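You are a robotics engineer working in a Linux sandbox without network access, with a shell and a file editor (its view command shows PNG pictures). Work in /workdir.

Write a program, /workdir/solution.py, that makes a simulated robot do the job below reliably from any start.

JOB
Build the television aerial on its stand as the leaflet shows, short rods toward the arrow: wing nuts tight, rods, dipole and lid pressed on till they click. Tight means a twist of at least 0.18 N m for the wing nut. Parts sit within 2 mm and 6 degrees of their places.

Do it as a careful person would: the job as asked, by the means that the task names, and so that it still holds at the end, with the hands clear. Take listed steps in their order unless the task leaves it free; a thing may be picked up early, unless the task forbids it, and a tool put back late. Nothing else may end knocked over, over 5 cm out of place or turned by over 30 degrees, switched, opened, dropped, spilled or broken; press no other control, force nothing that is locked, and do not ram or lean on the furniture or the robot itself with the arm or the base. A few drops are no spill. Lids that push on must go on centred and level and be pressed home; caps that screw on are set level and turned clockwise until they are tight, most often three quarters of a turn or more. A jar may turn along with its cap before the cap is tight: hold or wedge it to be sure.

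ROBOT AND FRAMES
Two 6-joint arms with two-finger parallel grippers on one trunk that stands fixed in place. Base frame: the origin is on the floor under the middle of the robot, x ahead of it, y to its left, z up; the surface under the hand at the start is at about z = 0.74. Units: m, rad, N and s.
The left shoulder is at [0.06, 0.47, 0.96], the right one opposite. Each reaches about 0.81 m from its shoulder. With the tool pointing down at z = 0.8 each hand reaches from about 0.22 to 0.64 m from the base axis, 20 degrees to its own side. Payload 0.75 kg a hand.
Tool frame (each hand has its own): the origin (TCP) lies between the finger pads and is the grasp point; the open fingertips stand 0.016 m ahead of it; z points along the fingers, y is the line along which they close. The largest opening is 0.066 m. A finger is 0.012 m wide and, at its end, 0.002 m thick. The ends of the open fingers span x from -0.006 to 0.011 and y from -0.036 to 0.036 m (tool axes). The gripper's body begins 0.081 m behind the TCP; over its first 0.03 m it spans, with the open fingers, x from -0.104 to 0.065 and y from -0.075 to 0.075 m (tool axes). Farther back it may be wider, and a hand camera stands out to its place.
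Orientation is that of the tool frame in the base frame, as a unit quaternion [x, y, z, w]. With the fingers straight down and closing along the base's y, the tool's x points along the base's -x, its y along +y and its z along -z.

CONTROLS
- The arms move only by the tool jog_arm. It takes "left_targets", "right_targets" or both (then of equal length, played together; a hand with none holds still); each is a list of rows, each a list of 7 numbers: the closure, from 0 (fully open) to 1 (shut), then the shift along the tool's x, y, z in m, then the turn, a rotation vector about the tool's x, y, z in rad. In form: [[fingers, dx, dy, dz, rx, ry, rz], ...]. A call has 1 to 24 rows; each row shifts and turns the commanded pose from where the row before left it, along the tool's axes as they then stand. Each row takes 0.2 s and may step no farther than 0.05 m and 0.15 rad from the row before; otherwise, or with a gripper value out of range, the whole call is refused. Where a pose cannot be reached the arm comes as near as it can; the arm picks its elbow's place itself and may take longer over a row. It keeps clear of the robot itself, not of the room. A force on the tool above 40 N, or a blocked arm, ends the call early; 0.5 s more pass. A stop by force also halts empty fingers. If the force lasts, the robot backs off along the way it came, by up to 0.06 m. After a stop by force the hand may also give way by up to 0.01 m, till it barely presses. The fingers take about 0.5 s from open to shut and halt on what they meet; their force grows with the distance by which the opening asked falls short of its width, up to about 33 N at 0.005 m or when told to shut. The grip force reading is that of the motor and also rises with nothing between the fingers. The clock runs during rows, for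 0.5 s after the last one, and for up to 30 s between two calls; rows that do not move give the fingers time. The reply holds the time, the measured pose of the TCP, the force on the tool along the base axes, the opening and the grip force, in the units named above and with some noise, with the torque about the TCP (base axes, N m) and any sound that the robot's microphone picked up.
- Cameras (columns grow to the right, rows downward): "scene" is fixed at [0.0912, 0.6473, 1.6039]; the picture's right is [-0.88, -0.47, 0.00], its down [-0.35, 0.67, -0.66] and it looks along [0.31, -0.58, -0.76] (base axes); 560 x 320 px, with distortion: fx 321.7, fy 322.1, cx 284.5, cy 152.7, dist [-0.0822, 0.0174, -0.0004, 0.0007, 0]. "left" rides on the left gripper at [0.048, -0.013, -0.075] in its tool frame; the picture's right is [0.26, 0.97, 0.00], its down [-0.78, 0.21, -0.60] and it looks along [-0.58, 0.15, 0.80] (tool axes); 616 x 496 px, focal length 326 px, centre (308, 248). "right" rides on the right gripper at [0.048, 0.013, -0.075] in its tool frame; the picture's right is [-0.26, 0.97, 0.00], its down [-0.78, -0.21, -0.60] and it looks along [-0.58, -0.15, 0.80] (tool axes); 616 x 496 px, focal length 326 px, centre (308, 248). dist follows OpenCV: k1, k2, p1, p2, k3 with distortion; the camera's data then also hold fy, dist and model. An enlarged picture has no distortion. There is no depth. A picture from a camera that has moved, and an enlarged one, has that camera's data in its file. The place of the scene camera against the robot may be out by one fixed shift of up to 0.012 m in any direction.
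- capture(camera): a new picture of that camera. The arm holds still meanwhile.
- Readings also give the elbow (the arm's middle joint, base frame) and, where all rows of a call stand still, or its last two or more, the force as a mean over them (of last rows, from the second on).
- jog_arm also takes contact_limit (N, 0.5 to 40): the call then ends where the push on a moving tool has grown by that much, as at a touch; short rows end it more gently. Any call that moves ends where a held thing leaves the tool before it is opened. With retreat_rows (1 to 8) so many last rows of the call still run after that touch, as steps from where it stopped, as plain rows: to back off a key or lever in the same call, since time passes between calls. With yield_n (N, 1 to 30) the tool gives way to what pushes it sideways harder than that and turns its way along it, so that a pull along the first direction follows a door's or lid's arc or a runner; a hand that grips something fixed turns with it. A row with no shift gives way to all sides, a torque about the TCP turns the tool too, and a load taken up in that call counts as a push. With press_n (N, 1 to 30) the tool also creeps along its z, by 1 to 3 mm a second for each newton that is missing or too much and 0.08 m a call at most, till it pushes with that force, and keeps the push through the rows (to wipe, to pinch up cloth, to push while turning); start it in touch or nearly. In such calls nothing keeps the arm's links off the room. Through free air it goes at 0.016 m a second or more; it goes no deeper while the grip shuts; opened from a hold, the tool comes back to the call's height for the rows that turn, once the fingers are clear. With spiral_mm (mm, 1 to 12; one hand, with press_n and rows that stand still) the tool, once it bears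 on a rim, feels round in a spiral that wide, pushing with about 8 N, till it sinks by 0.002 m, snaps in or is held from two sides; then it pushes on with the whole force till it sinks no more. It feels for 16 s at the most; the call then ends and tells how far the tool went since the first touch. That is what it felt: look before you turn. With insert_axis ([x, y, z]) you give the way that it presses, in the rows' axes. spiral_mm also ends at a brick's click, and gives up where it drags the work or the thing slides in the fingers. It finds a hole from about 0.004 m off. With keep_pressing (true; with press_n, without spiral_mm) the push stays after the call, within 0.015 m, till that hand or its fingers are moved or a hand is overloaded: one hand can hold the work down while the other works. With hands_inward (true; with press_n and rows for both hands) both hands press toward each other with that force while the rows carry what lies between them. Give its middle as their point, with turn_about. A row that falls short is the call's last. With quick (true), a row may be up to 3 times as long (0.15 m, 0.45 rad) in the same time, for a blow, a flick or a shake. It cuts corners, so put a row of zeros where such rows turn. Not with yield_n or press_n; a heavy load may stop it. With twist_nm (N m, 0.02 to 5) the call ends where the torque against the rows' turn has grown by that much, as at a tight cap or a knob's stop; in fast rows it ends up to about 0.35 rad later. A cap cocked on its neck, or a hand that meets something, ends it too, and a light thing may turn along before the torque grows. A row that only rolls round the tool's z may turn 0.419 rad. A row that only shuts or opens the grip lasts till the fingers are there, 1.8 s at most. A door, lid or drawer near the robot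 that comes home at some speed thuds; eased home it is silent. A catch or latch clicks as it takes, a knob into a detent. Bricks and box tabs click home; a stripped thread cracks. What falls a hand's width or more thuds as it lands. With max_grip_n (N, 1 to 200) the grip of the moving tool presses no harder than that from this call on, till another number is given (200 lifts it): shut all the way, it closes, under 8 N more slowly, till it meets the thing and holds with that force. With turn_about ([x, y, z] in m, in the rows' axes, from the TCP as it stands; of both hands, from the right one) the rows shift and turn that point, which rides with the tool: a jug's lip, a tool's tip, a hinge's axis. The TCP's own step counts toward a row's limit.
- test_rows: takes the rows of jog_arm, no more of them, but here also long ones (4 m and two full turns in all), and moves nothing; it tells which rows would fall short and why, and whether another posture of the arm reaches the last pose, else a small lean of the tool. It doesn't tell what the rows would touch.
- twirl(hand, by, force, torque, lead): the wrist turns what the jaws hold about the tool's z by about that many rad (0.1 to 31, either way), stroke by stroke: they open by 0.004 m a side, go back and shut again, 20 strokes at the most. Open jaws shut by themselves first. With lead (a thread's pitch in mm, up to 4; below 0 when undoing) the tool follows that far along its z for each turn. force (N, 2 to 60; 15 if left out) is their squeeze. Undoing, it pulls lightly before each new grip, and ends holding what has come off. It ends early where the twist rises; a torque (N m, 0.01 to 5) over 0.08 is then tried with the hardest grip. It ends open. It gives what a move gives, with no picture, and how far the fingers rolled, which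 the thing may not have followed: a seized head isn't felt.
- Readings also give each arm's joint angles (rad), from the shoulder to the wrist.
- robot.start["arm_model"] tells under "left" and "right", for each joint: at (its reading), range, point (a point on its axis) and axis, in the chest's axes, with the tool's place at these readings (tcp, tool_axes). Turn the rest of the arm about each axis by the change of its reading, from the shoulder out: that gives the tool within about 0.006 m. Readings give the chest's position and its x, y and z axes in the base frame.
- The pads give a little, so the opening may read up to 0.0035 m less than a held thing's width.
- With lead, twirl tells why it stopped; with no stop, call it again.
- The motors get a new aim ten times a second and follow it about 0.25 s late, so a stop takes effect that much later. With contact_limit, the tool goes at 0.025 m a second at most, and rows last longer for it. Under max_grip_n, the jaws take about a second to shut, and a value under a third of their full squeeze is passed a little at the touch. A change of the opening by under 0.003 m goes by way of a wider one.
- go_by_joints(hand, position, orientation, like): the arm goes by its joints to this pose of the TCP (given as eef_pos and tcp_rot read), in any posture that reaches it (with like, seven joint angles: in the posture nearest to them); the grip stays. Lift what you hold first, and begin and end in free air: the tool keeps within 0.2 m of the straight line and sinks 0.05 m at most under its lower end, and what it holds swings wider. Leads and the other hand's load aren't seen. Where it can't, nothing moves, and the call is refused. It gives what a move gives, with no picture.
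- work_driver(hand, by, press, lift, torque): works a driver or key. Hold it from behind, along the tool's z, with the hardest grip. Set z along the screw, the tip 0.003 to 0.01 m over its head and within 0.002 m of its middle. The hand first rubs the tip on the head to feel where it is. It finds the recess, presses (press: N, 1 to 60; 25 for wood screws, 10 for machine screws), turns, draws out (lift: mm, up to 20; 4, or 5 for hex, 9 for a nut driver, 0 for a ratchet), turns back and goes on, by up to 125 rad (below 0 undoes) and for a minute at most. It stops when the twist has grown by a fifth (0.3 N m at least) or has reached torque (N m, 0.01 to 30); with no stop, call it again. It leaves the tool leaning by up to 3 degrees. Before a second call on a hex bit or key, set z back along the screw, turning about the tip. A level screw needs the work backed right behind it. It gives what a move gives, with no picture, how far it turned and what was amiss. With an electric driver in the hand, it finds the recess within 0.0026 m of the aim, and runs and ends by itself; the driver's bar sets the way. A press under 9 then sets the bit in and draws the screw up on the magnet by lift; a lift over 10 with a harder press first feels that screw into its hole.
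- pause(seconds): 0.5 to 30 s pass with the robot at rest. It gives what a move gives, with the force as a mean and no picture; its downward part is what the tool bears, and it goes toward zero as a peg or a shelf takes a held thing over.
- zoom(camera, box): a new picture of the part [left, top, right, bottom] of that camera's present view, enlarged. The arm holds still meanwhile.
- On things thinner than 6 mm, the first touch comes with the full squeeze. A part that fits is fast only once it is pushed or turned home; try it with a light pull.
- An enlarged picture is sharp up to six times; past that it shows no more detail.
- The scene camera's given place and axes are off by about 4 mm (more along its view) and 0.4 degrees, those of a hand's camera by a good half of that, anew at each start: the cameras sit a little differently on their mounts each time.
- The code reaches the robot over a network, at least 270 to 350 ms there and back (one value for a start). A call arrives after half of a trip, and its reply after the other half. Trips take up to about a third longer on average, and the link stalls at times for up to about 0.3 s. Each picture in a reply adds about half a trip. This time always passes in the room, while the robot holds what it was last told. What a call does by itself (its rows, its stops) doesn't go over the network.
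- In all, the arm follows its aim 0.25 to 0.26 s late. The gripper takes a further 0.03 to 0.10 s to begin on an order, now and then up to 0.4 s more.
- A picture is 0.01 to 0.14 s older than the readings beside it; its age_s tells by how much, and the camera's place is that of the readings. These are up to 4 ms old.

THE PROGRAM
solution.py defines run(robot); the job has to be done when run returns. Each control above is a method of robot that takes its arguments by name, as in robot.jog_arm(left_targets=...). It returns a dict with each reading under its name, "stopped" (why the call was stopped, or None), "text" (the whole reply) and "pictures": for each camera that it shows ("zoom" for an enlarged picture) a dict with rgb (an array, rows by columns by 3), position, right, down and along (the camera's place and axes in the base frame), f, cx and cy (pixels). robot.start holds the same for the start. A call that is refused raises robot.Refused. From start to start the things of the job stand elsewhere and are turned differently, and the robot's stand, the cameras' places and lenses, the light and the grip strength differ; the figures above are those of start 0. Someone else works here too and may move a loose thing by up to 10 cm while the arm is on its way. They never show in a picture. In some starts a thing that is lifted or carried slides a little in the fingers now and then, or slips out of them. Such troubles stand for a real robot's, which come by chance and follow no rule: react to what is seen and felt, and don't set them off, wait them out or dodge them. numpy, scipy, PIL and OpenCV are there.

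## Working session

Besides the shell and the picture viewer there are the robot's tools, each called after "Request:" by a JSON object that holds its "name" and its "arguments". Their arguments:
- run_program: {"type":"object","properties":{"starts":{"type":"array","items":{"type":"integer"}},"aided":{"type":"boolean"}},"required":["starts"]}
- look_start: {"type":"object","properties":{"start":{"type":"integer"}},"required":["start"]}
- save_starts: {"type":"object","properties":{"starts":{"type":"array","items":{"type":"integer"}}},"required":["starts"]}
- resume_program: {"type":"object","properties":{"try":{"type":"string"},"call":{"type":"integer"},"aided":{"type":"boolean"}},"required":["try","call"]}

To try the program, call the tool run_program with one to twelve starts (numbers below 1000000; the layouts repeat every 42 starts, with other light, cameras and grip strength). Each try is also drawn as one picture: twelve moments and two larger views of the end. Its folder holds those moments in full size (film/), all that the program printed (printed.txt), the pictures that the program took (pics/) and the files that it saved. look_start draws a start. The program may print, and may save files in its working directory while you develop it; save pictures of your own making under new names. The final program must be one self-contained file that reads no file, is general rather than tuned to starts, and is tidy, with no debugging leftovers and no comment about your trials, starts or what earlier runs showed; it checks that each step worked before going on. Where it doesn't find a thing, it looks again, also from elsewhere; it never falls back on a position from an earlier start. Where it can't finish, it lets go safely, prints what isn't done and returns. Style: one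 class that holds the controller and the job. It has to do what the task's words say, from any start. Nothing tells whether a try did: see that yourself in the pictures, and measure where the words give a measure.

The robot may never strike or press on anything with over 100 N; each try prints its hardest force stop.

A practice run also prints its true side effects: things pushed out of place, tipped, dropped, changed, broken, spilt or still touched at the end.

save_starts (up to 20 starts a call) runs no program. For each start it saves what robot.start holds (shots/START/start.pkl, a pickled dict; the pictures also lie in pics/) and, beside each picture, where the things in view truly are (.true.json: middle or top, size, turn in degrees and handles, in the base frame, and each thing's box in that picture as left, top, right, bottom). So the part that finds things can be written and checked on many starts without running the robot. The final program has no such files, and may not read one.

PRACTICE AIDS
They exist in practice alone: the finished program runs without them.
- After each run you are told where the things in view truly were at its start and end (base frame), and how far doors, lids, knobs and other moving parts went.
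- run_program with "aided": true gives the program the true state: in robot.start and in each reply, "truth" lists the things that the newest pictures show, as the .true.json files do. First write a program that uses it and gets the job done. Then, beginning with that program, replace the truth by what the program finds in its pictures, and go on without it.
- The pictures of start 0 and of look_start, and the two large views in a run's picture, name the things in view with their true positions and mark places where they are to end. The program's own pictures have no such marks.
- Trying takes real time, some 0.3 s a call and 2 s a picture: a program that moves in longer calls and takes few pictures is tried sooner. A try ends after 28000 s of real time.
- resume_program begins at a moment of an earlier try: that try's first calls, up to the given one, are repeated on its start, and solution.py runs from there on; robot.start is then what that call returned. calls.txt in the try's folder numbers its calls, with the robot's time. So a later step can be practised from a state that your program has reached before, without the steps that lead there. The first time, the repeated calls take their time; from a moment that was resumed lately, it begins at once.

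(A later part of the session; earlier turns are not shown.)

```bash
cd /workdir; cat src/e_plan.py src/c_parts.py
```

```text
# ---------------------------------------------------------------- room for the hand
BODY = assemble(box(-16, 26, -77, 77, -96, -70) + box(24, 68, -26, 26, -92, -66) + box(-35, 32, -30, 30, -215, -60)
                + box(-114, -33, -24, 24, -143, -98))
ROBOT = np.array([(x, y, 0.835) for x in (0.08, 0.13, 0.175) for y in np.arange(-0.7, 0.7, 0.01)]
                 + [(0.06 + 0.07 * np.cos(a), y + 0.07 * np.sin(a), z) for y in (-0.47, 0.47)
                    for a in np.arange(-2, 2.1, 0.25) for z in np.arange(0.85, 1.0, 0.015)])
EASEL = np.array([(0.2 + 0.35 * z, y, z) for y in np.arange(-0.25, 0.25, 0.012) for z in np.arange(0, 0.24, 0.015)])
PARKED = np.array([-0.1, -0.15, 1.55, 0, 1.65, 0])


def surface_points(shape):
    """Points along the edges and across the faces of a shape's solids."""
    points = []
    for solid in shape.solids:
        on = np.abs(solid.corners @ solid.planes[:, :3].T - solid.planes[:, 3]) < 1e-6
        for (a, faces_a), (b, faces_b) in itertools.combinations(zip(solid.corners, on), 2):
            if (faces_a & faces_b).any():
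                points.append(np.linspace(a, b, int(norm(a - b) / 0.004) + 2))
    points = np.vstack(points)
    return points[np.unique(np.round(points / 0.002), axis=0, return_index=True)[1]]


CLOUDS = {kind: surface_points(shape) for kind, shape in SHAPES.items()}


def distance(shape, points, far=0.03):
    """About how far the nearest of the points is from a shape, in its frame; far at the most."""
    low, high = shape.corners.min(0) - far, shape.corners.max(0) + far
    points = points[((points > low) & (points < high)).all(1)]
    return float((shape.planes[..., :3] @ points.T - shape.planes[..., 3:]).max(1).min(initial=far))


def lowest(shape, T):
    return float((shape.corners @ T[2, :3]).min() + T[2, 3])


def fingertips_low(T, width):
    return min(lowest(FINGERS[s], T @ shift(y=s * width / 2)) for s in (-1, 1))


def hand_room(T, width, points):
    """The room that the hand has to spare among the points; the body needs more of it than the fingers."""
    p = move(inv(T), points)
    body = min(distance(BODY, p), lowest(BODY, T) - MAT)
    p[:, 1] = np.abs(p[:, 1]) - width / 2
    return min(distance(FINGERS[1], p) - 0.001, (body - 0.005) / 2)


def arm_room(hand, q, points):
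    wrist, elbow = links(hand, q)[0][[4, 2], :3, 3]
    p = points[points[:, 2] > min(wrist[2], elbow[2]) - 0.07] - elbow
    along = wrist - elbow
    aside = p - np.outer(np.clip(p @ along / (along @ along), 0, 1), along)
    return float(np.linalg.norm(aside, axis=1).min(initial=1)) - 0.04


def lean(T):
    """How far the fingers are from pointing down."""
    return np.pi - tilt(T)


def strain(q, T):
    """How poor a posture is for fine work: a stretched arm, a leaning hand, joints near their ends."""
    if q is None or q[2] < 0.56 or lean(T) > 72 * DEG:
        return np.inf
    ends = np.maximum(0.3 - np.minimum(q - LOWEST, HIGHEST - q), 0)
    return (max(1.1 - q[2], 0) / 0.3) ** 2 + (lean(T) / (35 * DEG)) ** 2 + 10 * float(ends @ ends) + 0.1 * q[3] ** 2


# ---------------------------------------------------------------- how the parts can be held, and where they go
def grips(point, width, yaw=0, fits=True, cost=0.0, pitches=range(-48, 49, 8), rolls=(0,), depth=5.0):
    """Ways to pinch a point of a part (mm and degrees), the fingertips at most depth below it. With those that fit, it can be mounted."""
    found = []
    for flip, pitch, roll in itertools.product((0, 180), pitches, rolls):
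        R = tool_axes((yaw + flip) * DEG, pitch * DEG, roll * DEG)
        G = frame(R, np.array(point) * MM - R @ PAD)
        too_deep = (point[2] - depth) * MM - fingertips_low(G, width * MM) if fits else 0
        found.append(Rec(G=lifted(G, max(too_deep, 0)), width=width * MM, fits=fits, cost=cost))
    return found


def pinches(point, width, axis):
    """Ways from all round to pinch a point of a part along one of its axes, for a part that has fallen over."""
    pitches = [pitch for pitch in range(-180, 180, 15) if abs(pitch) > 48 or axis == 'z']
    return grips(point, width, 90 * (axis == 'x'), False, 0.5, pitches, (90 * (axis == 'z'),))


ALL_ROUND = range(-180, 180, 15)
ROD_GRIPS = grips((0, 0, 18.5), 14, 90, depth=7) + [grip for y in (-24, 24) for grip in (
    grips((0, y, 16), 9.7, 90, cost=2.0, pitches=range(-32, 33, 16), rolls=(-15, 0, 15), depth=8)
    + grips((0, y, 16), 9.7, 90, False, 0.5, pitches=(-24, 0, 24), rolls=[r for r in ALL_ROUND if abs(r) > 15]))]
GRIPS = {
    'boom': grips((8, 0, 8.5), 15, depth=6) + pinches((8, 0, 7.5), 15, 'z'),
    'clamp': grips((0, 0, 7.5), 22.2) + pinches((0, 0, 6), 12, 'z') + [
        grip for x in (-29, 29) for grip in grips((x, 0, 7.5), 22.2, fits=False, cost=0.7) + pinches((x, 0, 6), 22.2, 'y')],
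    'nut': grips((0, 0, 5), 14.5, depth=3.8) + grips((0, 0, 12), 32, 90, False, 0.5, ALL_ROUND) + pinches((0, 0, 4.5), 14.5, 'y'),
    'bracket': grips((-4.5, 0, 21), 14.8) + grips((19.5, 0, 53), 14.8, cost=0.7) + [
        grip for x, top in STEPS[1:] for grip in pinches((x, 0, top - 6), 14.8, 'y') + pinches((x + 3, 0, top - 6), 12, 'z')]
        + grips((43.4, 0, 87), 24, 90, False, 0.5, ALL_ROUND),
    'dipole': grips((0, 0, 20), 44.6, 90, depth=3.5) + grips((0, 0, 20), 54, cost=0.5, depth=3.7)
        + pinches((0, 0, 18.4), 44.6, 'x') + pinches((0, 0, 18.4), 54, 'y') + pinches((14, 9.5, 14), 28, 'z') + pinches((-14, 9.5, 14), 28, 'z'),
    'balun': grips((0, 0, 15), 16, 90, depth=6) + grips((0, 0, 15), 21.2, depth=6)
        + pinches((0, 0, 11), 16, 'x') + pinches((0, 0, 11), 21.2, 'y') + pinches((0, 0, 0.6), 28, 'x') + pinches((0, 0, 0.6), 38, 'y'),
    'lid': grips((0, 0, 14), 44, 90, depth=7) + grips((0, 0, 14), 54, cost=0.5, depth=7)
        + pinches((0, 0, 12), 44, 'x') + pinches((0, 0, 12), 54, 'y'),
    **dict.fromkeys(ROD_LENGTHS, ROD_GRIPS)}
MIDDLES = {'stand': (0, 0, 10), 'boom': (13, 0, 7.5), 'clamp': (0, 0, 7.5), 'nut': (0, 0, 7), 'bracket': (8, 0, 34), 'dipole': (0, 0, 18), 'balun': (0, 0, 7),
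           'lid': (0, 0, 15), **dict.fromkeys(ROD_LENGTHS, (0, 0, 15))}
SMALL = ('clamp', 'nut', 'balun', 'lid')
STROKE, CLEAR, DRIVE, CLENCH = np.pi + 0.65, 0.042, 0.017, 0.0135


def resting(kind, R):
    """The pose into which a part falls when it is let go on a level surface (z = 0), turned by R."""
    corners = SHAPES[kind].corners - np.array(MIDDLES[kind]) * MM
    for size in (0.05, 0.01, 0.002):
        tips = np.array([np.eye(3)] + [turn(size * axis) for axis in spokes(UP, 16)[:16]])
        rolls = np.array([turn(size * axis) for axis in np.vstack([np.eye(3), -np.eye(3)])])
        for _ in range(200):
            ways = np.vstack([tips @ R, R @ rolls])
            best = np.argmax((ways[:, 2] @ corners.T).min(1) - 1e-7 * (np.arange(len(ways)) > 0))
            R = ways[best]
            if not best:
                break
    return grounded(kind, R)


def grounded(kind, R):
    return lifted(frame(R), -lowest(SHAPES[kind], frame(R)))


def righting(kind, G, width):
    """The ways to set a part that is held so down on z = 0, first those in which it falls least and ends most nearly upright."""
    upright, middle = grounded(kind, np.eye(3)), np.append(np.array(MIDDLES[kind]) * MM, 1)
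    options = [Rec(held=upright, lands=upright, cost=lean(G))] if lean(G) < 48.5 * DEG else []
    for bearing, drop in itertools.product(() if options else np.arange(8) * np.pi / 4, (0, 0.012)):
        turns = {slant: ry(slant) @ rz(bearing) @ DOWN @ G[:3, :3].T for slant in np.arange(10, 71, 5) * DEG}
        for slant in sorted(turns, key=lambda slant: -turns[slant][2, 2]):
            held = lifted(grounded(kind, turns[slant]), drop)
            if lowest(BODY, held @ G) > 0.007 and fingertips_low(held @ G, width + 0.008) > 0.001 and (held - upright)[2] @ middle < 0.04:
                lands = max((resting(kind, ry(error) @ turns[slant]) for error in (-6 * DEG, 3 * DEG)), key=tilt)
                cost = 8 * tilt(lands) + 2 * tilt(inv(lands) @ held) + (held - lands)[2] @ middle / 0.006 + slant
                options.append(Rec(held=held, lands=lands, cost=cost))
                break
    return sorted(options, key=lambda option: option.cost)


def leaflet_step(kind, on, x, z, first, turns=2, thread=0.0):
    """A part's seat (mm) on another, how far above it they first meet, in how many ways it can be turned there,
    and how far it is screwed down from there."""
    seats = [frame(rz(2 * np.pi * k / turns), (x * MM, 0, z * MM)) for k in range(turns)]
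    return Rec(kind=kind, on=on, seats=seats, first=first * MM, thread=thread * MM, clicks=kind in ('dipole', 'lid', *ROD_LENGTHS))


LEAFLET = [leaflet_step(*entry) for entry in (
    ('boom', 'stand', -10.1, 85.8, 26.2, 1), ('clamp', 'boom', 0, 6, 11.2),
    ('nut', 'boom', -25, 23.6, 2.6, 18, 5.6), ('nut', 'boom', 25, 23.6, 2.6, 18, 5.6),
    ('bracket', 'boom', -220.5, 5.5, 13, 1), ('nut', 'boom', -265, 25.4, 2.6, 18, 6.9),
    ('dipole', 'boom', -125, 0.2, 14.8), ('balun', 'dipole', 0, 22, 8), ('lid', 'dipole', 0, 22, 6),
    *[('reflector', 'bracket', x, top - 9.1, 9.1) for x, top in STEPS],
    *[(kind, 'boom', x, 5.9, 9.1) for kind, places in (('red', (-68, 70)), ('yellow', (125, 180)), ('green', (235, 290))) for x in places])]


def effort(hand, T):
    return strain(inverse(hand, T, 0.04), T)


def posture_cost(hand, T, width, points, rise=0.008):
    """How hard it is to work with the tool at T, to come to it along the fingers and to rise from it."""
    cost = effort(hand, T)
    if cost == np.inf or inverse(hand, lifted(T, rise), 0.02) is None or inverse(hand, backed(T, 0.05), 0.02) is None:
        return np.inf
    near = points[np.abs(points - backed(T, 0.06)[:3, 3]).max(1) < 0.17]
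    room = np.inf
    for U in (T, backed(T, 0.02), backed(T, 0.045), lifted(T, rise)):
        room = min(room, hand_room(U, width, near))
        if room < 0:
            return np.inf
    if arm_room(hand, inverse(hand, T), points) < 0.005:
        return np.inf
    return cost + 2 * max(1 - room / 0.003, 0)


def pick_option(hand, grip, kind, T, points, skews=((0, 0),)):
    """The best way to take a part that lies at T with this grip, the jaws twisted and tipped by one of the skews (degrees)."""
    plain, best = T @ grip.G, None
    if lean(plain) > 53 * DEG or norm(plain[:2, 3] - SHOULDER[hand][:2]) > 0.76:
        return None
    floor, own, pad = max(lowest(SHAPES[kind], T), TABLE), move(T, CLOUDS[kind]), move(plain, PAD)
    for twist, tip in skews:
        cost = grip.cost + abs(twist) / 12 + abs(tip) / 8
        tool = turned(turned(plain, tip * DEG * np.cross(plain[:3, 1], UP), pad), twist * DEG * UP, pad) if twist or tip else plain
        if cost + effort(hand, tool) >= (best.cost if best else np.inf):
            continue
        p = move(inv(tool), own)
        between = np.abs(p[(np.abs(p[:, 0] - PAD[0]) < 0.007) & (np.abs(p[:, 2] - 0.008) < 0.008), 1])
        width = max(grip.width, 2 * between.max(initial=0)) if twist or tip else grip.width
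        for gap, more in ((0.007, 0), (0.011, 0.2), (0.004, 0.8)):
            opening = min(width + 2 * gap, OPENING)
            higher = max(floor + 0.0012 - fingertips_low(tool, opening), 0)
            if higher < (0.005 if tip else 0.003):
                total = cost + more + posture_cost(hand, lifted(tool, higher), opening, np.vstack([points, own]))
                if total < (best.cost if best else np.inf):
                    best = Rec(cost=total, hand=hand, grip=grip, G=inv(T) @ lifted(tool, higher), opening=opening, skew=(twist, tip), stage=None)
                    break
    return best


def transfer_picks(kind, T, points, skewed=False):
    """All the ways to take a part that lies at T; the skewed ones meet a small part at a slant."""
    skews = list(itertools.product((0, 12, -12, 24, -24, 36, -36, 48, -48), (0, 8, -8, 16, -16, 24, -24)))[1:] if skewed else [(0, 0)]
    if kind in SMALL or not skewed:
        for grip in sorted(GRIPS[kind], key=lambda grip: lean(T @ grip.G)):
            yield from filter(None, (pick_option(hand, grip, kind, T, points, skews) for hand in HANDS))


def easiest_pick(kind, T, points):
    """The cost of the easiest way to take a part, or of the first that is easy enough."""
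    least = np.inf
    for option in itertools.chain(transfer_picks(kind, T, points), transfer_picks(kind, T, points, True)):
        least = min(least, option.cost)
        if least < 2:
            break
    return least


def seat_option(hand, G, width, step, fixture, points):
    """The cost and the seat that suit a part held so best."""
    ranked = sorted((effort(hand, fixture @ seat @ G), k) for k, seat in enumerate(step.seats) if lean(G) < 53 * DEG)
    costs = [(posture_cost(hand, fixture @ step.seats[k] @ G, width + 0.007, points, step.first + 0.008), k)
             for cost, k in ranked[:4] if cost < np.inf]
    cost, k = min(costs, default=(np.inf, 0))
    return cost, step.seats[k]


def direct_way(kind, T, points, seatings):
    """The best pick of a part at T after which it can be mounted at once."""
    best = None
    for seating in seatings:
        if best and seating.cost + seating.grip.cost >= best.cost:
            break
        option = pick_option(seating.hand, seating.grip, kind, T, points, [(0, 0), (10, 0), (-10, 0)][:3 if kind in SMALL else 1])
        if option and (best is None or option.cost + seating.cost < best.cost):
            best = option
            best.cost += seating.cost
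    return best


def rolled(T, angle):
    """The tool's pose when the middle of the fingers is on the axis of T and they are rolled about it."""
    return T @ frame(rz(angle)) @ shift(x=-PAD[0])


def turning_way(hand, seat, points):
    """The best posture for spinning a nut down to its seat by rolling the wrist: the joints at the middle of a stroke."""
    near, best = points[np.abs(points - seat).max(1) < 0.25], None
    rolls = np.arange(-11, 12) * STROKE / 15
    for slant, bearing in [(0, 0)] + list(itertools.product(np.arange(5, 31, 5) * DEG, np.arange(12) * 30 * DEG)):
        R = rz(bearing) @ ry(slant) @ DOWN
        for higher in (0, 0.003):
            tips = max(0.002 + 0.023 * math.sin(slant), 0.007) + higher
            T = frame(R, seat + 0.014 * UP - (0.0157 - (0.014 - tips) / math.cos(slant)) * R[:, 2])
            q = inverse(hand, T, -0.2)
            if q is None:
                continue
            q[5] = 0
            T = forward(hand, q)
            cost = effort(hand, T) + (slant / 0.3) ** 2 + higher / 0.01
            if cost >= (best.cost if best else np.inf) or inverse(hand, backed(T, 0.04), 0.02) is None or arm_room(hand, q, points) < 0.005:
                continue
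            rooms = np.array([hand_room(rolled(T, roll), CLEAR, near) for roll in rolls])
            for k in range(len(rolls) - 15):
                total, middle = cost + 3 * max(1 - rooms[k:k + 16].min() / 0.003, 0) ** 2, (rolls[k] + rolls[k + 15]) / 2
                if total + 0.1 * abs(middle) < (best.cost if best else np.inf):
                    best = Rec(cost=total + 0.1 * abs(middle), hand=hand, T=T @ frame(rz(middle)), room=rooms[k:k + 16].min())
    return best
def legs(length, height):
    """The two legs of a clip, which straddle the boom."""
    return [p for s in (-1, 1) for p in prism([(s * 11.1, 0), (s * 9.7, 0), (s * 7.9, 1.6), (s * 7.9, height), (s * 11.1, height)],
                                              -length, length, 'x', w=0.6)]


def stud(x, foot, top):
    return tube((x, 0, foot), (x, 0, top - 1), 2.8, ends=(0.5, 0)) + ring((x, 0, top), 2.0, rim=True)


def rod_shape(half):
    return (box(-7, 7, -11.1, 11.1, 9.1, 23, 1.3, w=2) + legs(7, 9.1)
            + [p for s in (-1, 1) for p in tube((0, s * 11.1, 16), (0, s * half, 16), 4.7, ends=(1, 2), vague=1.2)])


def stand_shape():
    arrow = [(89.6, -9.2), (124.6, -9.2), (124.6, -22.4), (155, 0), (124.6, 22.4), (124.6, 9.2), (89.6, 9.2)]
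    return (box(-170, 170, -42.5, 42.5, 0, 8.5, 2) + tube((-10.1, 0, 8.5), (-10.1, 0, 79.8), 12.4, ends=(0.5, 0))
            + box(-50.2, 30, -13.3, 13.3, 79.8, 85.8, 1.8) + stud(-35.1, 85.8, 112) + stud(14.9, 85.8, 112)
            + outline([(x, y, 8.6) for x, y in arrow]))


def boom_shape(sides=1.0):
    holes = [ring((x, 0, 15), 3.35 if abs(x) == 25 else 2.37, w=3) for x in (-125, -68, -25, 25, 70, 125, 180, 235, 290)]
    ends = [outline([(x, -7.5, 15), (x, 7.5, 15)]) for x in (-279.5, 305.5)] if sides < 1 else []
    return box(-279.5, 305.5, -7.5, 7.5, 0, 15, w=sides) + stud(-265, 15, 28) + sum(holes + ends, [])


def clamp_shape():
    return (box(-37.5, 37.5, -11.1, 11.1, 9, 12) + box(-37.5, 37.5, -11.1, -7.9, 0, 9) + box(-37.5, 37.5, 7.9, 11.1, 0, 9)
            + [p for x in (-25, 25) for p in ring((x, 0, 12), 3.7, w=2) + ring((x, 0, 9), 3.7, (0, 0, -1), 2)])


def nut_shape():
    wing = [(5.3, 0), (12.25, 4.5), (16, 12.2), (14.5, 19), (9.35, 19), (5.3, 9.5)]
    return (tube((0, 0, 0), (0, 0, 9), 7.26) + ring((0, 0, 9), 3.3) + ring((0, 0, 0), 3.3, (0, 0, -1))
            + [p for s in (-1, 1) for p in prism([(s * x, z) for x, z in wing], -1.5, 1.5, 'y')])


def bracket_shape():
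    pieces = box(-24.6, 25.4, -7.4, 7.4, 9.5, 13) + ring((-44.5, 0, 13), 3.5, w=2)
    for x0, x1 in ((-55.5, -24.6), (25.4, 43.3)):
        pieces += box(x0, x1, -11, 11, 9.5, 13) + box(x0, x1, -11, -8.1, 0, 9.5) + box(x0, x1, 8.1, 11, 0, 9.5)
    for x, top in STEPS:
        pieces += box(x - 12, x + 12, -7.4, 7.4, top - 12, top) + ring((x, 0, top), 2.4, w=2)
        if top > 25:
            pieces += box(x - 12, x - 7, -7, 7, 13, top - 12)
    return pieces


def dipole_shape():
    pieces = (box(-22.3, 22.3, -27, 27, 14.8, 22, 2.7) + box(-18.5, 18.5, -23.5, 23.5, 22, 28) + legs(20, 14.8)
              + outline([(14.5, 19.5, 28), (-14.5, 19.5, 28), (-14.5, -19.5, 28), (14.5, -19.5, 28)]))
    for s in (-1, 1):
        bow = [(16.45 * np.cos(a), s * (108 + 16.45 * np.sin(a)), 17.25) for a in np.linspace(0, np.pi, 5)]
        path = [(16.45, s * 27, 17.25)] + bow + [(-16.45, s * 27, 17.25)]
        for a, b in zip(path, path[1:]):
            pieces += tube(a, b, 2.85, ends=(0, 0), vague=0.6)
    return pieces


def balun_shape():
    return box(-14, 14, -19, 19, 0, 1.3) + box(-8, 8, -10.6, 10.6, -2, 20, 3.4) + ring((0, 14.2, 1.5), 3) + ring((0, -14.2, 1.5), 3)


def lid_shape():
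    return box(-22, 22, -27, 27, 0, 24, 1) + outline([(x, y, 0) for x, y in ((19, 24), (-19, 24), (-19, -24), (19, -24))], (0, 0, -1))


def finger_shape(s, apart=0.0):
    """A finger in the tool's frame, on side s and that many mm from the middle."""
    tip, root, knuckle, carrier = [(x0, x1, s * (apart + y0), s * (apart + y1), z) for x0, x1, y0, y1, z in (
        (-1.5, 8.6, 0.2, 1.7, 15.7), (-17.5, 17.5, 4.5, 22.2, -30), (-27, 29, 3, 25, -42), (-33, 29, 4, 25, -62))]
    return loft(tip, root) + loft(root, knuckle, w=0) + loft(knuckle, carrier, w=0)


STEPS = ((-4.5, 25), (19.5, 59), (43.4, 93))
ROD_LENGTHS = {'reflector': 139, 'red': 84, 'yellow': 74, 'green': 64}
SHAPES = {kind: assemble(pieces) for kind, pieces in {
    'stand': stand_shape(), 'boom': boom_shape(), 'clamp': clamp_shape(), 'nut': nut_shape(), 'bracket': bracket_shape(),
    'dipole': dipole_shape(), 'balun': balun_shape(), 'lid': lid_shape(),
    **{kind: rod_shape(half) for kind, half in ROD_LENGTHS.items()}}.items()}
FINGERS = {s: assemble(finger_shape(s)) for s in (-1, 1)}
TABLE, MAT, MAT_SIZE = 0.740, 0.747, np.array([0.36, 0.9])
MAT_SHAPE = assemble(box(-180, 180, -450, 450, -2, 0))
SINGLE = ('stand', 'boom', 'clamp', 'bracket', 'dipole', 'balun', 'lid')
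```

```bash
cd /workdir; cat src/z_dev.py src/t12.py; cat dev/story.sh; cat dev/p4.py; cat dev/s1all.sh
```

```text
# ================= development only
import pickle, os, json, time, sys, traceback
np.set_printoptions(precision=2, suppress=True, linewidth=200)
KINDS = {'aerial stand': 'stand', 'aerial boom': 'boom', 'boom clamp': 'clamp', 'reflector bracket': 'bracket', 'balun board': 'balun', 'wing nut': 'nut',
         'folded dipole': 'dipole', 'dipole lid': 'lid', 'reflector rod': 'reflector', 'long director rod': 'red', 'medium director rod': 'yellow', 'short director rod': 'green'}
def log(*a):
    with open('log.txt', 'a') as f: print(f'[{Spy.count}]', *a, file=f)
def mm(x): return (np.array(x) / [MM, MM, MM, DEG, DEG, DEG]).round(1)
def brief(T): return f'{(T[:3,3]*1e3).round(1)} yaw {heading(T)/DEG:.1f} up {(T[:3,2]/DEG).round(1)[:2]}'
class Spy:
    count = 0; limit = 1e9
    def __init__(s, robot): s.r = robot; s.start = robot.start; s.Refused = robot.Refused
    def __getattr__(s, name):
        f = getattr(s.r, name)
        def g(**k):
            r = f(**k); Spy.count += 1
            if r.get('time_s', 0) > Spy.limit: raise SystemExit('time limit')
            extra = [l for l in r['text'].split('\n') if not l.startswith(('time_s', 'left_', 'right_', 'chest', 'truth', 'left joints', 'right joints', 'stops so far'))] if name not in ('capture', 'zoom') else []
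            if r.get('stopped') or extra: log('   reply', name, r.get('stopped'), [e for e in extra if e])
            with open('trace.txt', 'a') as t: print(Spy.count, name, {a: (len(v) if 'targets' in a else v) for a, v in k.items() if a not in ('like', 'position', 'orientation')}, r.get('time_s'), *[r.get(h + x) for h in HANDS if h in str(k) for x in ('_eef_pos', '_joint angles', '_force', '_ft_torque', '_gripper_width')], file=t)
            if 'truth' in r: Spy.truth = r['truth']
            return r
        return g
def overlay(view, items):
    im = ((view.rgb[..., ::-1] / 255.) ** 0.7 * 255).astype(np.uint8).copy() if not hasattr(view, 'im') else view.im
    for shape, C, bl, col in items:
        s = samples(view, shape, C, bl, 500)
        if len(s.p):
            for x, y in np.rint(image_edges(view, C, s)[0]).astype(int): im[y, x] = col
    view.im = im
    return im
def trace_fit(self, view, name, found, good, wide=False):
    if not hasattr(view, 'n'):
        view.n = Spy.count; os.makedirs('fit', exist_ok=True)
    shape = SHAPES[self.nodes[name].kind]
    C = found.C if found else inv(self.pose(view.camera)) @ self.pose(name)
    cv2.imwrite(f'fit/{view.n:04d}.jpg', overlay(view, [(shape, C, self.blockers(view, name), ((255, 0, 255) if wide else (0, 255, 255)) if good else (0, 0, 255))]), [1, 93])
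    log('  wide' if wide else '  fit', name, 'none' if not found else f'{"ok" if good else "BAD"} score {found.score:.2f} odd {found.odd:.1f} share {found.share:.2f} away {mm(found.away)}')
AerialBuilder.trace_fit = trace_fit
def checkpoint(self, tag):
    os.makedirs('state', exist_ok=True)
    d = {k: v for k, v in vars(self).items() if k != 'robot'}; d['_start'] = self.robot.start; d['_count'] = Spy.count
    pickle.dump(d, open(f'state/{Spy.count:04d}_{tag}.pkl', 'wb')); log('CHECKPOINT', tag, 't', self.reply['time_s'], 'cpu', round(time.process_time()), 'wall', time.strftime('%H:%M:%S'))
AerialBuilder.checkpoint = checkpoint
def revive(robot, path):
    d = pickle.load(open(path, 'rb')); b = AerialBuilder.__new__(AerialBuilder)
    spy = Spy(robot); spy.start = d.pop('_start'); Spy.count = d.pop('_count'); vars(b).update(d); b.robot = spy
    return b
def begin(robot):
    if robot.start.get('time_s', 1) > 0 or 'left_eef_pos' not in robot.start:
        paths = open('/workdir/src/resume.txt').read().strip().split('\n')
        gap = lambda p: abs(pickle.load(open(p, 'rb'))['reply']['time_s'] - robot.start.get('time_s', 0))
        return revive(robot, min(paths, key=gap))
    return AerialBuilder(Spy(robot))
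def true_pose(t):
    kind = KINDS[t['name']]; c = SHAPES[kind].corners; mid = (c.min(0) + c.max(0)) / 2
    if kind == 'balun': mid[2] = 0.01
    return kind, frame(rz(t['yaw'] * DEG), t['centre']) @ shift(*-mid)
def from_truth(self, things):
    n = {}
    for t in things:
        kind, T = true_pose(t); n[kind] = n.get(kind, 0) + 1
        self.add(f'{kind} {n[kind]}' if kind in ('nut', *ROD_LENGTHS) else kind, None, T, spread(1, 1, 0.5, 0.2, 0.2, 0.6), kind=kind)
def show_truth(self, hand, *kinds, above=0.):
    if 'truth' not in self.robot.start: return
    r = self.robot.capture(camera='scene')
    for t in ([] if 'truth' not in r else r['truth']['things'] if isinstance(r['truth'], dict) else r['truth']):
        if KINDS.get(t['name']) in kinds and t['centre'][2] > above: log('   TRUTH', {k: v for k, v in t.items() if k not in ('box', 'size')})

def state(b, hand, tag=''):
    r = b.reply
    log(tag, 'F', r[hand + '_force'], 'M', r[hand + '_ft_torque'], 'w', r[hand + '_gripper_width'], r[hand + '_gripper_force'], 'lag', ((b.q[hand] - b.aim[hand]) * 1e3).round(0), 'tool', (b.pose(hand)[:3, 3] * 1e3).round(1))

def dump_views(self, views):
    pickle.dump(dict(shots=[dict(rgb=v.rgb, f=v.f, c=v.c, hand=v.hand, q=v.q, width=v.width, close=v.close, truth=[]) for v in views], start=self.robot.start), open('survey.pkl', 'wb'))
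AerialBuilder.dump_views = dump_views
def run(robot):
    b = begin(robot); Spy.limit = LIMIT
    for k, v in dict(cleared=[], stage=None, placed=None, mountable=True, shifted=False).items(): vars(b).setdefault(k, v)
    try:
        if not b.layout():
            b.seek(); log('LAYOUT', b.lacking(), *[f'\n    {n} {brief(T)}' for n, (k, T) in b.layout().items()]); b.checkpoint('survey')
            S = b.pose('stand') @ LEAFLET[0].seats[0]
            b.steps[2:4] = sorted(b.steps[2:4], key=lambda s: abs((S @ s.seats[0])[1, 3]))
        while len(b.mounted) < min(len(b.steps), UPTO):
            if not b.complete(b.steps[len(b.mounted)]): log('GAVE UP'); break
    except BaseException:
        log(traceback.format_exc()); print(traceback.format_exc()[-400:])
LIMIT, UPTO = 2000, 99
#!/bin/bash
# story.sh RUN [from to]: the main events of a run
grep -E "WAY|CLEARING|take |CHECKPOINT|SETBACK|PECK|NUT|SCREW|PLACED|accepted|reply|GAVE|mount |LAYOUT" runs/$1/log.txt | sed -E 's/ cpu [0-9]+ wall [0-9:]+//; s/CHECKPOINT/CP/; s/ \[.stopped in row.*//; s/; the commanded pose is now the measured one//' | awk -v a=${2:-0} -v b=${3:-99999} '{n=substr($1,2)+0; if(n>=a && n<=b) print}' | cut -c1-${W:-150}
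import sys
exec(open('/workdir/dev/layouts.py').read().split("if __name__")[0])
def fake(n):
    b=AerialBuilder.__new__(AerialBuilder); b.nodes={}; b.P=np.zeros((0,0)); from_truth(b,things(n)); b.mounted=[]; b.steps=list(LEAFLET); b.cleared=[]
    S=b.pose('stand'); b.add('mat',None,shift(S[0,3]-0.035,S[1,3],MAT),spread(1,1,1,1,1,1)); return b
rng=np.random.default_rng(1)
for kind in sys.argv[2:]:
  for rest in RESTS[kind][1:] if kind!='boom' else [grounded('boom',rx(np.pi/2))]:
    b=fake(int(sys.argv[1])); t0=time.process_time()
    for step in LEAFLET:
        if step.kind==kind: break
        k=(b.loose(step.kind) or [step.kind if step.kind in SINGLE else f'x{len(b.mounted)}'])[0]; b.add(k,None,b.pose(step.on)@step.seats[0],spread(1,1,1,1,1,1),kind=step.kind); b.mounted.append(k)
    names=b.loose(kind)
    if not names: print(kind,'not in truth'); break
    k=names[0]
    for o in names[1:]: b.nodes[o].kind=None
    S=b.pose('stand'); P=b.pose(k)
    b.nodes[k].T=frame(rz(rng.uniform(0,6.3) if kind!='boom' else heading(P)),(*P[:2,3],MAT))@rest; out=[]; b.transfers=0
    for tries in range(4):
        k,w=b.best_way(step)
        if not w: out.append('NONE'); break
        if w.stage is None: out.append(f'direct {w.cost:.1f}'); break
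        out.append(f'({w.hand[0]} w{w.grip.width*1e3:.0f} pick lean {lean(b.pose(k)@w.G)/DEG:.0f} set lean {lean(w.stage.T@w.G)/DEG:.0f} held t{tilt(w.stage.T)/DEG:.0f} h{(lowest(SHAPES[kind],w.stage.T)-MAT)*1e3:.0f} lands t{tilt(w.stage.lands)/DEG:.0f} c{w.cost:.0f})')
        b.nodes[k].T=w.stage.lands; b.transfers+=1
    print(kind,rest[2,:3].round(2),f'{time.process_time()-t0:.0f}s',*out,flush=True)
cd /workdir; export OMP_NUM_THREADS=1 OPENBLAS_NUM_THREADS=1; ./src/mk.sh t10.py; python dev/s1.py 0 1 2 6 7 9 > tmp/o1 2>&1 &  python dev/s1.py 10 12 13 14 16 19 > tmp/o2 2>&1; wait; cat tmp/o1 tmp/o2
```

```bash
cd /workdir; cat src/d_vision.py src/e_spot.py
```

```text
# ---------------------------------------------------------------- pictures (poses are in the camera's frame)
def make_view(picture):
    return Rec(rgb=picture['rgb'], f=picture['f'], c=np.array([picture['cx'], picture['cy']]) - 0.5,
               size=np.array(picture['rgb'].shape[1::-1]), slopes={}, maps={})


def project(view, p):
    return view.c + view.f * p[..., :2] / np.maximum(p[..., 2:], 1e-3)


def slopes(view, blur):
    if blur not in view.slopes:
        image = cv2.GaussianBlur((view.rgb.astype(np.float32) / 255) ** 0.7 * 255, (0, 0), blur)
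        view.slopes[blur] = [cv2.Sobel(image, cv2.CV_32F, *d, scale=(blur + 0.5) / 8) for d in ((1, 0), (0, 1))]
    return view.slopes[blur]


def hidden(eye, points, shape):
    """Which points the shape hides from the eye, all in the shape's frame."""
    n, d = shape.planes[..., :3], shape.planes[..., 3]
    room = (d - n @ eye)[..., None].astype(np.float32)
    rate = n.astype(np.float32) @ (points - eye).T.astype(np.float32)
    t = room / np.where(np.abs(rate) < 1e-9, 1e-9, rate)
    enter = np.where(rate < -1e-9, t, 0).max(1)
    leave = np.where(rate >= -1e-9, t, 1).min(1)
    return (enter < np.minimum(leave, 1)).any(0)


def edge_points(E, part, eye):
    """Points at the given parts of the edges E: place, direction, whether it faces the eye, whether it is on the outline."""
    t = E[:, 3:6] - E[:, :3]
    p = E[:, :3] + part[:, None] * t
    t /= np.linalg.norm(t, axis=1)[:, None]
    v = eye - p
    v /= np.linalg.norm(v, axis=1)[:, None]
    f1, f2, mid = (E[:, 6:9] * v).sum(1), (E[:, 9:12] * v).sum(1), E[:, 6:9] + E[:, 9:12]
    smooth = ~E[:, 6:9].any(1)
    rim = smooth | (f1 * f2 < 0)
    side = np.cross(t, v)
    side *= np.where((side * mid).sum(1) < 0, -1, 1)[:, None]
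    out = np.where(rim[:, None], side, mid)
    out /= np.linalg.norm(out, axis=1)[:, None] + 1e-12
    return p + E[:, 12:13] * out, t, smooth | (np.maximum(f1, f2) > 0.06), rim


def samples(view, shape, C, blockers=(), count=300):
    """About count points on those edges of a shape that the view can show."""
    eye, E = inv(C)[:3, 3], shape.edges
    a, b = move(C, E[:, :3]), move(C, E[:, 3:6])
    along = a + np.linspace(0, 1, 25)[:, None, None] * (b - a)
    uv = project(view, along)
    inside = (along[..., 2] > 0.02) & (np.abs(uv - view.size / 2) < view.size / 2 + 20).all(2)
    seen = (np.linalg.norm(np.diff(uv, axis=0), axis=2).clip(0, 200) * (inside[1:] | inside[:-1])).T
    run = np.cumsum((seen * np.maximum(E[:, 13:14], 1)).ravel())
    marks = np.arange(0.5, run[-1], max(run[-1] / (2.2 * count), 1.5))
    k = np.searchsorted(run, marks)
    before = np.r_[0, run][k]
    index, part = k // 24, (k % 24 + (marks - before) / (run[k] - before)) / 24
    p, t, keep, rim = edge_points(E[index], part, eye)
    q = move(C, p)
    keep &= (q[:, 2] > 0.02) & (np.abs(project(view, q) - view.size / 2) < view.size / 2 - 3).all(1)
    keep[keep] = ~hidden(eye, p[keep], shape)
    free = keep.sum()
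    for other, U in blockers:
        D = inv(U) @ C
        keep[keep] = ~hidden(move(D, eye), move(D, p[keep]), other)
    sharp = rim | (E[index, 6:9] == E[index, 9:12]).all(1)
    weight = np.minimum(E[index, 13], 1) * np.where(sharp, 1.0, np.where(E[index, 12] > 0, 0.25, 0.6))
    return Rec(p=p[keep], t=t[keep], w=weight[keep], vague=E[index[keep], 14], share=keep.sum() / max(free, 1))


def overlapping(view, shape, C, bodies):
    """Those of the bodies that lie near a shape in the picture."""
    own = project(view, move(C, shape.corners))
    low, high = np.maximum(own.min(0) - 30, 0), np.minimum(own.max(0) + 30, view.size)
    spans = [project(view, move(U, other.corners)) for other, U in bodies]
    return [body for body, uv in zip(bodies, spans) if (uv.max(0) > low).all() and (uv.min(0) < high).all()]


def image_edges(view, C, s):
    """Pixel places and normals of sampled edges, and how a nudge of the shape moves them along the normals."""
    q, t = move(C, s.p), s.t @ C[:3, :3].T
    d = t[:, :2] - q[:, :2] * (t[:, 2:] / q[:, 2:])
    n = np.c_[-d[:, 1], d[:, 0]] / (np.linalg.norm(d, axis=1)[:, None] + 1e-12)
    g = (np.c_[n, -(n * q[:, :2]).sum(1) / q[:, 2]] * (view.f / q[:, 2:])) @ C[:3, :3]
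    return project(view, q), n, np.c_[g, np.cross(s.p, g)]


def crossings(view, uv, n, reach, blur):
    """The strongest picture edges across each point: distance along the normal, and strength from 0 to 1."""
    step = max(0.7 * blur, 0.6)
    k = np.arange(-np.ceil(reach / step) - 1, np.ceil(reach / step) + 2) * step
    x, y = [(uv[:, i:i + 1] + n[:, i:i + 1] * k).astype(np.float32) for i in (0, 1)]
    gx, gy = [cv2.remap(g, x, y, cv2.INTER_LINEAR, borderValue=0) for g in slopes(view, blur)]
    nx, ny = n[:, 0, None, None], n[:, 1, None, None]
    across, along = np.linalg.norm(gx * nx + gy * ny, axis=2), np.linalg.norm(gy * nx - gx * ny, axis=2)
    left, mid, right = across[:, :-2], across[:, 1:-1], across[:, 2:]
    clean = np.maximum(mid - 1.5 * along[:, 1:-1] - 1.5, 0) * ((mid >= left) & (mid > right))
    place = k[1:-1] + step * 0.5 * (left - right) / np.minimum(left - 2 * mid + right, -1e-6)
    top = np.argsort(-clean, axis=1)[:, :4]
    clean = np.take_along_axis(clean, top, 1)
    return np.take_along_axis(place, top, 1).clip(-2 * reach, 2 * reach), clean / (clean + 7.0)


def fit(view, shape, C, prior, cover, reach, blockers=()):
    """Refines the pose C on the picture's edges, given a prior pose and its covariance."""
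    info = np.linalg.inv(cover)
    for width in [w for w in (reach, reach / 2) if w > 3.5] + [3.0]:
        s = samples(view, shape, C, blockers)
        if len(s.p) < 12:
            return None
        uv, n, J = image_edges(view, C, s)
        D, strength = crossings(view, uv, n, width + 1, 0.8 if width < 6 else 1.5 if width < 16 else 3.0)
        W = s.w * min(1.0, 60 / s.w.sum())
        floor = np.hypot(0.5, s.vague * np.linalg.norm(J[:, :3], axis=1))
        x, away = np.zeros(6), offset(prior, C)
        for sigma in np.geomspace(width / 2, width / 5, 7):
            sigma = np.maximum(sigma, floor)
            like = strength * np.exp(-0.5 * ((D - (J @ x)[:, None]) / sigma[:, None]) ** 2)
            share = like / (like.sum(1, keepdims=True) + 0.15) * (W / sigma ** 2)[:, None]
            H = J.T @ (share.sum(1)[:, None] * J)
            x = np.linalg.solve(H + info, J.T @ (share * D).sum(1) - info @ away)
        C = nudge(C, x)
    away = offset(prior, C)
    return Rec(C=C, H=H, away=away, score=float(like.max(1) @ W / W.sum()), odd=float(away @ info @ away), share=s.share)


def direction_maps(view, shrink):
    """Edge strength in eight directions on a coarser grid."""
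    if shrink not in view.maps:
        gx, gy = slopes(view, 0.8 if shrink < 3 else 1.5)
        xx, xy, yy = (gx * gx).sum(2), (gx * gy).sum(2), (gy * gy).sum(2)
        size = np.maximum(np.sqrt(np.hypot(xx - yy, 2 * xy)) - 2.0, 0)
        size /= size + 8.0
        angle, maps = 0.5 * np.arctan2(2 * xy, xx - yy), []
        for k in range(8):
            m = np.maximum(np.cos(2 * (angle - np.float32(k * np.pi / 8))), 0)
            m = cv2.dilate(size * m * m * m, np.ones((shrink, shrink), np.uint8))
            m = cv2.resize(m, None, fx=1 / shrink, fy=1 / shrink, interpolation=cv2.INTER_AREA)
            maps.append(m - 0.6 * cv2.blur(m, (9, 9)))
        view.maps[shrink] = np.array(maps)
    return view.maps[shrink]


def slide(view, shape, C, cells, shrink, blockers=()):
    """How well the shape's edges match at each shift in the picture, on a grid of shrink pixels."""
    s = samples(view, shape, C, blockers, 110)
    total = np.zeros((2 * cells + 1,) * 2, np.float32)
    if len(s.p) < 6:
        return total
    maps = direction_maps(view, shrink)
    uv, n, _ = image_edges(view, C, s)
    places = np.rint((uv + 0.5) / shrink - 0.5).astype(int)
    turns = np.rint(np.arctan2(n[:, 1], n[:, 0]) * 8 / np.pi).astype(int) % 8
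    for (x, y), k, w in zip(places.tolist(), turns.tolist(), s.w.tolist()):
        patch = maps[k, max(y - cells, 0):y + cells + 1, max(x - cells, 0):x + cells + 1]
        top, left = max(cells - y, 0), max(cells - x, 0)
        total[top:top + patch.shape[0], left:left + patch.shape[1]] += w * patch
    return total / s.w.sum()


def peaks(score, count):
    y, x = np.nonzero((score >= cv2.dilate(score, np.ones((3, 3), np.uint8))) & (score > 0))
    return [(float(score[y[i], x[i]]), np.array([x[i], y[i]])) for i in np.argsort(-score[y, x])[:count]]


def search(view, shape, prior, cover, blockers=(), tries=4):
    """The best fit of a shape anywhere within the covariance of its prior pose, or None."""
    blockers = overlapping(view, shape, prior, blockers)
    s = samples(view, shape, prior, blockers, 110)
    if len(s.p) < 10:
        return None
    J = image_edges(view, prior, s)[2]
    doubt = np.sqrt(np.percentile(((J @ cover) * J).sum(1), 90))
    starts = [prior]
    if doubt > 2.5 and tries:
        middle = s.p.mean(0)
        x, y, z = move(prior, middle)
        G = view.f / z * np.array([[1, 0, -x / z], [0, 1, -y / z]]) @ prior[:3, :3] @ adjoint(shift(*middle))[:3]
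        shifts = G @ cover @ G.T + np.eye(2)
        gain = cover @ G.T @ np.linalg.inv(shifts)
        root = np.linalg.cholesky(cover - gain @ G @ cover + 1e-14 * np.eye(6))
        _, sizes, ways = np.linalg.svd(J @ root / np.sqrt(len(J)), full_matrices=False)
        shrink = 2 if doubt < 6 and sizes[1] < 1.5 else 3 if sizes[1] < 2.5 else 5
        cells = int(np.clip(3.2 * np.sqrt(np.linalg.eigvalsh(shifts)[1]) / shrink, 2, 50))
        grid = np.stack(np.meshgrid(*[np.arange(-cells, cells + 1.0) * shrink] * 2), -1)
        likely = np.exp(-0.02 * ((grid @ np.linalg.inv(shifts)) * grid).sum(2))
        steps, found = min(int(3.5 * sizes[0] / shrink), 9), []
        for amount in np.linspace(-2.5, 2.5, 2 * steps + 1) if steps else [0.0]:
            bend = amount * root @ ways[0]
            score = slide(view, shape, nudge(prior, bend), cells, shrink, blockers) * likely * np.exp(-0.02 * amount ** 2)
            found += [(value, bend + gain @ grid[v, u]) for value, (u, v) in peaks(score.astype(np.float32), 3)]
        starts += [nudge(prior, x) for _, x in sorted(found, key=lambda item: -item[0])[:tries]]
    fits = [fit(view, shape, C, prior, cover, float(np.clip(2.5 * doubt, 4, 9)), blockers) for C in starts]
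    return max(filter(None, fits), key=lambda f: f.score - 0.003 * f.odd, default=None)




# ---------------------------------------------------------------- telling the parts in a picture
def rest_poses(kind):
    """The ways in which a part can lie on a level surface (z = 0), upright first."""
    poses = [grounded(kind, np.eye(3))]
    for R in {'stand': (), 'boom': (), 'dipole': (ry(1.5), rx(3.1))}.get(kind, (rx(1.5), rx(-1.5), ry(1.5), ry(-1.5), ry(0.8), ry(-0.8), rx(3.1))):
        T = resting(kind, R)
        twins = [T[2, :3]] + [T[2, :3] * [-1, -1, 1]] * (kind != 'bracket')
        if T[2] @ np.append(np.array(MIDDLES[kind]) * MM, 1) < 0.03 and all(U[2, :3] @ up < 0.98 for U in poses for up in twins):
            poses.append(T)
    return poses


def mark(colour, size, count=1, point=None):
    """How a part catches the eye: by a patch of that colour and size (mm), at its middle or at a point."""
    return Rec(colour=colour, size=size * MM, count=count, point=point)


MARKS = {'stand': mark('white', 30, point=(122, 0, 8.5)), 'dipole': mark('white', 45), 'lid': mark('orange', 45), 'clamp': mark('brass', 30),
         'boom': mark('long', 15), 'balun': mark('green', 30), **{colour: mark(colour, 17, 2) for colour in ('red', 'yellow', 'green')},
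         'bracket': mark('black', 35), 'reflector': mark('black', 17, 3), 'nut': mark('busy', 18, 3)}
FAMILIES = [('lid',), ('dipole', 'stand'), ('red',), ('yellow', 'clamp'), ('green', 'balun'), ('reflector', 'bracket'), ('boom',), ('nut',)]
SURVEY = ((0.4, 0.05), (0.57, 0.1), (0.38, 0.28), (0.58, 0.32), (0.4, 0.52), (0.6, 0.52))
TELLING = {**SHAPES, 'boom': assemble(boom_shape(0.05))}
BOOM_TWINS = [(0, 0), (55, 0), (-55, 0), (0, np.pi), (26, np.pi), (55, np.pi), (-55, np.pi)]
RESTS = {kind: rest_poses(kind) for kind in MARKS}
HUES = {'red': (-20, 11), 'orange': (11, 33), 'yellow': (31, 68), 'green': (80, 165), 'blue': (192, 232)}


def colour_map(view, colour):
    """From 0 to 1, how far each pixel is of a colour, or busy with corners."""
    if colour not in view.maps:
        hue, saturation, value = cv2.split(cv2.cvtColor(view.rgb.astype(np.float32) / 255, cv2.COLOR_RGB2HSV))
        if colour == 'busy':
            level = np.sqrt(np.maximum(cv2.cornerMinEigenVal(cv2.GaussianBlur(value, (0, 0), 0.7), 7), 0)) / 0.05
        elif colour == 'silver':
            level = cv2.dilate(np.minimum((value - 0.35) / 0.15, (0.4 - saturation) / 0.1), np.ones((3, 3), np.uint8))
        elif colour == 'brass':
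            level = np.maximum(colour_map(view, 'yellow'), (view.rgb[..., 0] - 175.0) / 30)
        elif colour == 'white':
            level = np.minimum((value - 0.45) / 0.35, (0.4 - saturation) / 0.15)
        elif colour == 'black':
            level = np.minimum((0.66 - value) / 0.18, np.where(np.abs(hue - 212) < 25, (0.3 - saturation) / 0.1, (0.16 - saturation * value) / 0.06))
        else:
            low, high = HUES[colour]
            level = np.minimum((saturation - 0.2) / 0.15, (value - 0.1) / 0.1) * ((hue - low) % 360 < high - low)
        view.maps[colour] = level.clip(0, 1).astype(np.float32)
    return view.maps[colour]


def silhouette(view, bodies, grow=2):
    """Which pixels some shapes cover."""
    mask = np.zeros(view.rgb.shape[:2], np.uint8)
    for shape, C in bodies:
        for solid in shape.solids:
            corners = move(C, solid.corners)
            if corners[:, 2].max() > 0.01:
                corners[:, 2] = np.maximum(corners[:, 2], 0.01)
                cv2.fillConvexPoly(mask, cv2.convexHull(np.rint(project(view, corners)).astype(np.int32)), 1)
    return cv2.dilate(mask, np.ones((2 * grow + 1,) * 2, np.uint8)) > 0


def on_plane(view, camera, uv, height):
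    """Where the rays through pixels meet a level plane."""
    rays = np.c_[(np.reshape(uv, (-1, 2)) - view.c) / view.f, np.ones(np.size(uv) // 2)] @ camera[:3, :3].T
    return camera[:3, 3] + rays * (height - camera[2, 3]) / np.minimum(rays[:, 2:], -0.05)


def mat_view(view, C):
    """A view that shows only the mat, which lies about at C, in white; or None."""
    blue = (colour_map(view, 'blue') > 0.5) & ~silhouette(view, view.fingers)
    rows, columns = np.nonzero(cv2.morphologyEx(blue.astype(np.uint8), cv2.MORPH_OPEN, np.ones((3, 3), np.uint8)))
    uv = np.c_[columns, rows]
    uv = uv[(np.abs(on_plane(view, inv(C), uv, 0)[:, :2]) < MAT_SIZE / 2 + 0.05).all(1)]
    if len(uv) < 3000:
        return None
    image = cv2.fillConvexPoly(np.zeros(view.rgb.shape, np.uint8), cv2.convexHull(uv.astype(np.int32)), (255, 255, 255))
    return Rec(**{**vars(view), 'rgb': image, 'slopes': {}, 'maps': {}})


def within_reach(points):
    return (points[:, 0] > 0.2) & (np.min([np.linalg.norm(points[:, :2] - SHOULDER[hand][:2], axis=1) for hand in HANDS], 0) < 0.8)


def patches(view, camera, kind, free):
    """The clearest patches like a part's mark in the free area of a picture: strength, place in the picture and on the table."""
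    mark = MARKS[kind]
    if mark.colour == 'long':
        lines = cv2.createLineSegmentDetector().detect(cv2.cvtColor(view.rgb, cv2.COLOR_RGB2GRAY))[0]
        lines = np.zeros((0, 2, 2)) if lines is None else lines.reshape(-1, 2, 2).clip(0, view.size - 1)
        found = [(norm(b - a) / 300, (a + b) / 2) for a, b in lines if free[tuple(((a + b) / 2).astype(int)[::-1])]]
    else:
        sigma, level = 0.3 * mark.size * view.f / (camera[2, 3] - MAT), colour_map(view, mark.colour)
        around = cv2.blur(level * np.maximum(free, np.float32(0.3)), (int(8 * sigma) | 1,) * 2)
        found = peaks(cv2.GaussianBlur(level * free, (0, 0), sigma) - around, 60)
    spots = [Rec(value=value, view=view, uv=uv, place=on_plane(view, camera, uv, MAT + 0.015)[0]) for value, uv in found if value > 0.15]
    return [spot for k, spot in enumerate(spots)
            if within_reach(spot.place[None])[0] and all(norm(spot.place - other.place) > 0.015 for other in spots[:k])]


def bearings(view, camera, uv, radius, free):
    """The three directions on the table in which most edges run around a pixel."""
    (x0, y0), (x1, y1) = np.maximum(uv - radius, 0).astype(int), (uv + radius + 1).astype(int)
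    gx, gy = [g[y0:y1, x0:x1].sum(2) * free[y0:y1, x0:x1] for g in slopes(view, 1.5)]
    sizes = np.hypot(gx, gy)
    votes = np.bincount((np.arctan2(gx, -gy) / DEG % 180).astype(int).ravel() % 180, (sizes / (sizes + 30)).ravel() ** 2, 180)
    votes = np.convolve(np.tile(votes, 3), [1, 2, 3, 4, 3, 2, 1], 'same')[170:370].astype(np.float32)
    angles = [(k - 9.5) * DEG for _, (k, _) in peaks(cv2.dilate(votes[None], np.ones((1, 1))), 12) if 10 <= k < 190][:3]
    ways = [np.diff(on_plane(view, camera, [uv, uv + [np.cos(a), np.sin(a)]], MAT), axis=0)[0] for a in angles]
    return [math.atan2(y, x) for x, y, _ in ways]


def guesses(spot, camera, kind, free):
    """The poses worth trying for a part at a spot."""
    mark, view = MARKS[kind], spot.view
    yaws = bearings(view, camera, spot.uv, (0.012 if kind == 'boom' else 0.055) * view.f / (camera[2, 3] - MAT), free)
    yaws = np.arange(6) * np.pi / 12 if kind == 'nut' else yaws[:1 if kind == 'boom' else 3]
    poses = []
    for rest in RESTS[kind]:
        point = move(rest, np.array(mark.point or MIDDLES[kind]) * MM)
        place = on_plane(view, camera, spot.uv, MAT + point[2])[0]
        quarters = (0, 2) if kind == 'boom' else (0, 1) if tilt(rest) < 0.1 and kind not in ('stand', 'bracket') else range(4)
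        poses += [frame(rz(yaw + k * np.pi / 2), place) @ shift(x) @ shift(*-point) @ rest
                  for yaw in yaws for k in quarters for x in (np.arange(-0.28, 0.29, 0.025) if kind == 'boom' else (0,))]
    return poses


def likeness(view, kind, C):
    """From 0 to 1, how well the colours of a picture agree with a part at C."""
    colour, solids = MARKS[kind].colour, SHAPES[kind].solids
    area = lambda chosen, grow=0: silhouette(view, [(Rec(solids=chosen), C)], grow) & view.free
    body, tubes = (solids[:3], solids[3:]) if kind in ROD_LENGTHS else (solids, [])
    inside, around = area(body), area(body, 8) & ~area(body, 3)
    if inside.sum() < 10 or around.sum() < 10:
        return 0.5
    if colour in ('white', 'long', 'busy'):
        agreement = [2 - 2.2 * sum(colour_map(view, hue)[inside].mean() for hue in HUES)]
    else:
        contrast = colour_map(view, colour)[inside].mean() - colour_map(view, 'yellow' if colour == 'brass' else colour)[around].mean()
        agreement = [(3 if kind == 'balun' else 2.2) * contrast]
    agreement += [2.5 * colour_map(view, 'silver')[mask].mean() - 0.3 for mask in (area([tube]) for tube in tubes) if mask.sum() > 30]
    return float(np.clip(min(agreement), 0, 1))


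def lying_doubt(kind, T, sideways):
    """The covariance of a part that lies about at T, give or take some mm sideways. A small foot may lean on the mat's edge."""
    A, leaning = adjoint(frame(T[:3, :3])), 9 if kind in SMALL or kind in ROD_LENGTHS else 3
    return A @ np.diag(spread(sideways, sideways, 5, leaning, leaning, 5) ** 2) @ A.T


def matches(view, camera, kind, poses, blockers):
    """The poses (base frame) of the best upright and the best other fit of a part near any of the given ones;
    for the boom, also those in which its row of holes looks alike."""
    eye, shape, ranked = inv(camera), TELLING[kind], []
    point, shrink = np.array(MARKS[kind].point or MIDDLES[kind]) * MM, 2 if kind in ('nut', 'boom') else 3
    cells = int(np.ceil((0.008 + 0.35 * MARKS[kind].size) * view.f / (camera[2, 3] - MAT) / shrink))
    for T in poses:
        for value, cell in peaks(slide(view, shape, eye @ T, cells, shrink), 1):
            middle = move(T, point)
            moved = on_plane(view, camera, project(view, move(eye, middle)) + (cell - cells) * shrink, middle[2])[0] - middle
            ranked.append((value, shift(*moved) @ T))
    ranked = [T for _, T in sorted(ranked, key=lambda item: -item[0])]
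    best = []
    for starts in ([T for T in ranked if tilt(T) < 0.1], [T for T in ranked if tilt(T) >= 0.1]):
        fits = []
        for T in starts[:4]:
            found = fit(view, shape, eye @ T, eye @ T, lying_doubt(kind, T, 8), 7, overlapping(view, shape, eye @ T, blockers))
            if found and found.score > 0.2:
                fits.append((found.score * likeness(view, kind, found.C) - 0.004 * found.odd, camera @ found.C))
        best += sorted(fits, key=lambda item: -item[0])[:1]
    poses = [T for value, T in best if value > max(0.18, 0.85 * best[0][0])]
    return [T @ frame(rz(a), (x * MM, 0, 0)) for T in poses for x, a in (BOOM_TWINS if kind == 'boom' else [(0, 0)])]
```

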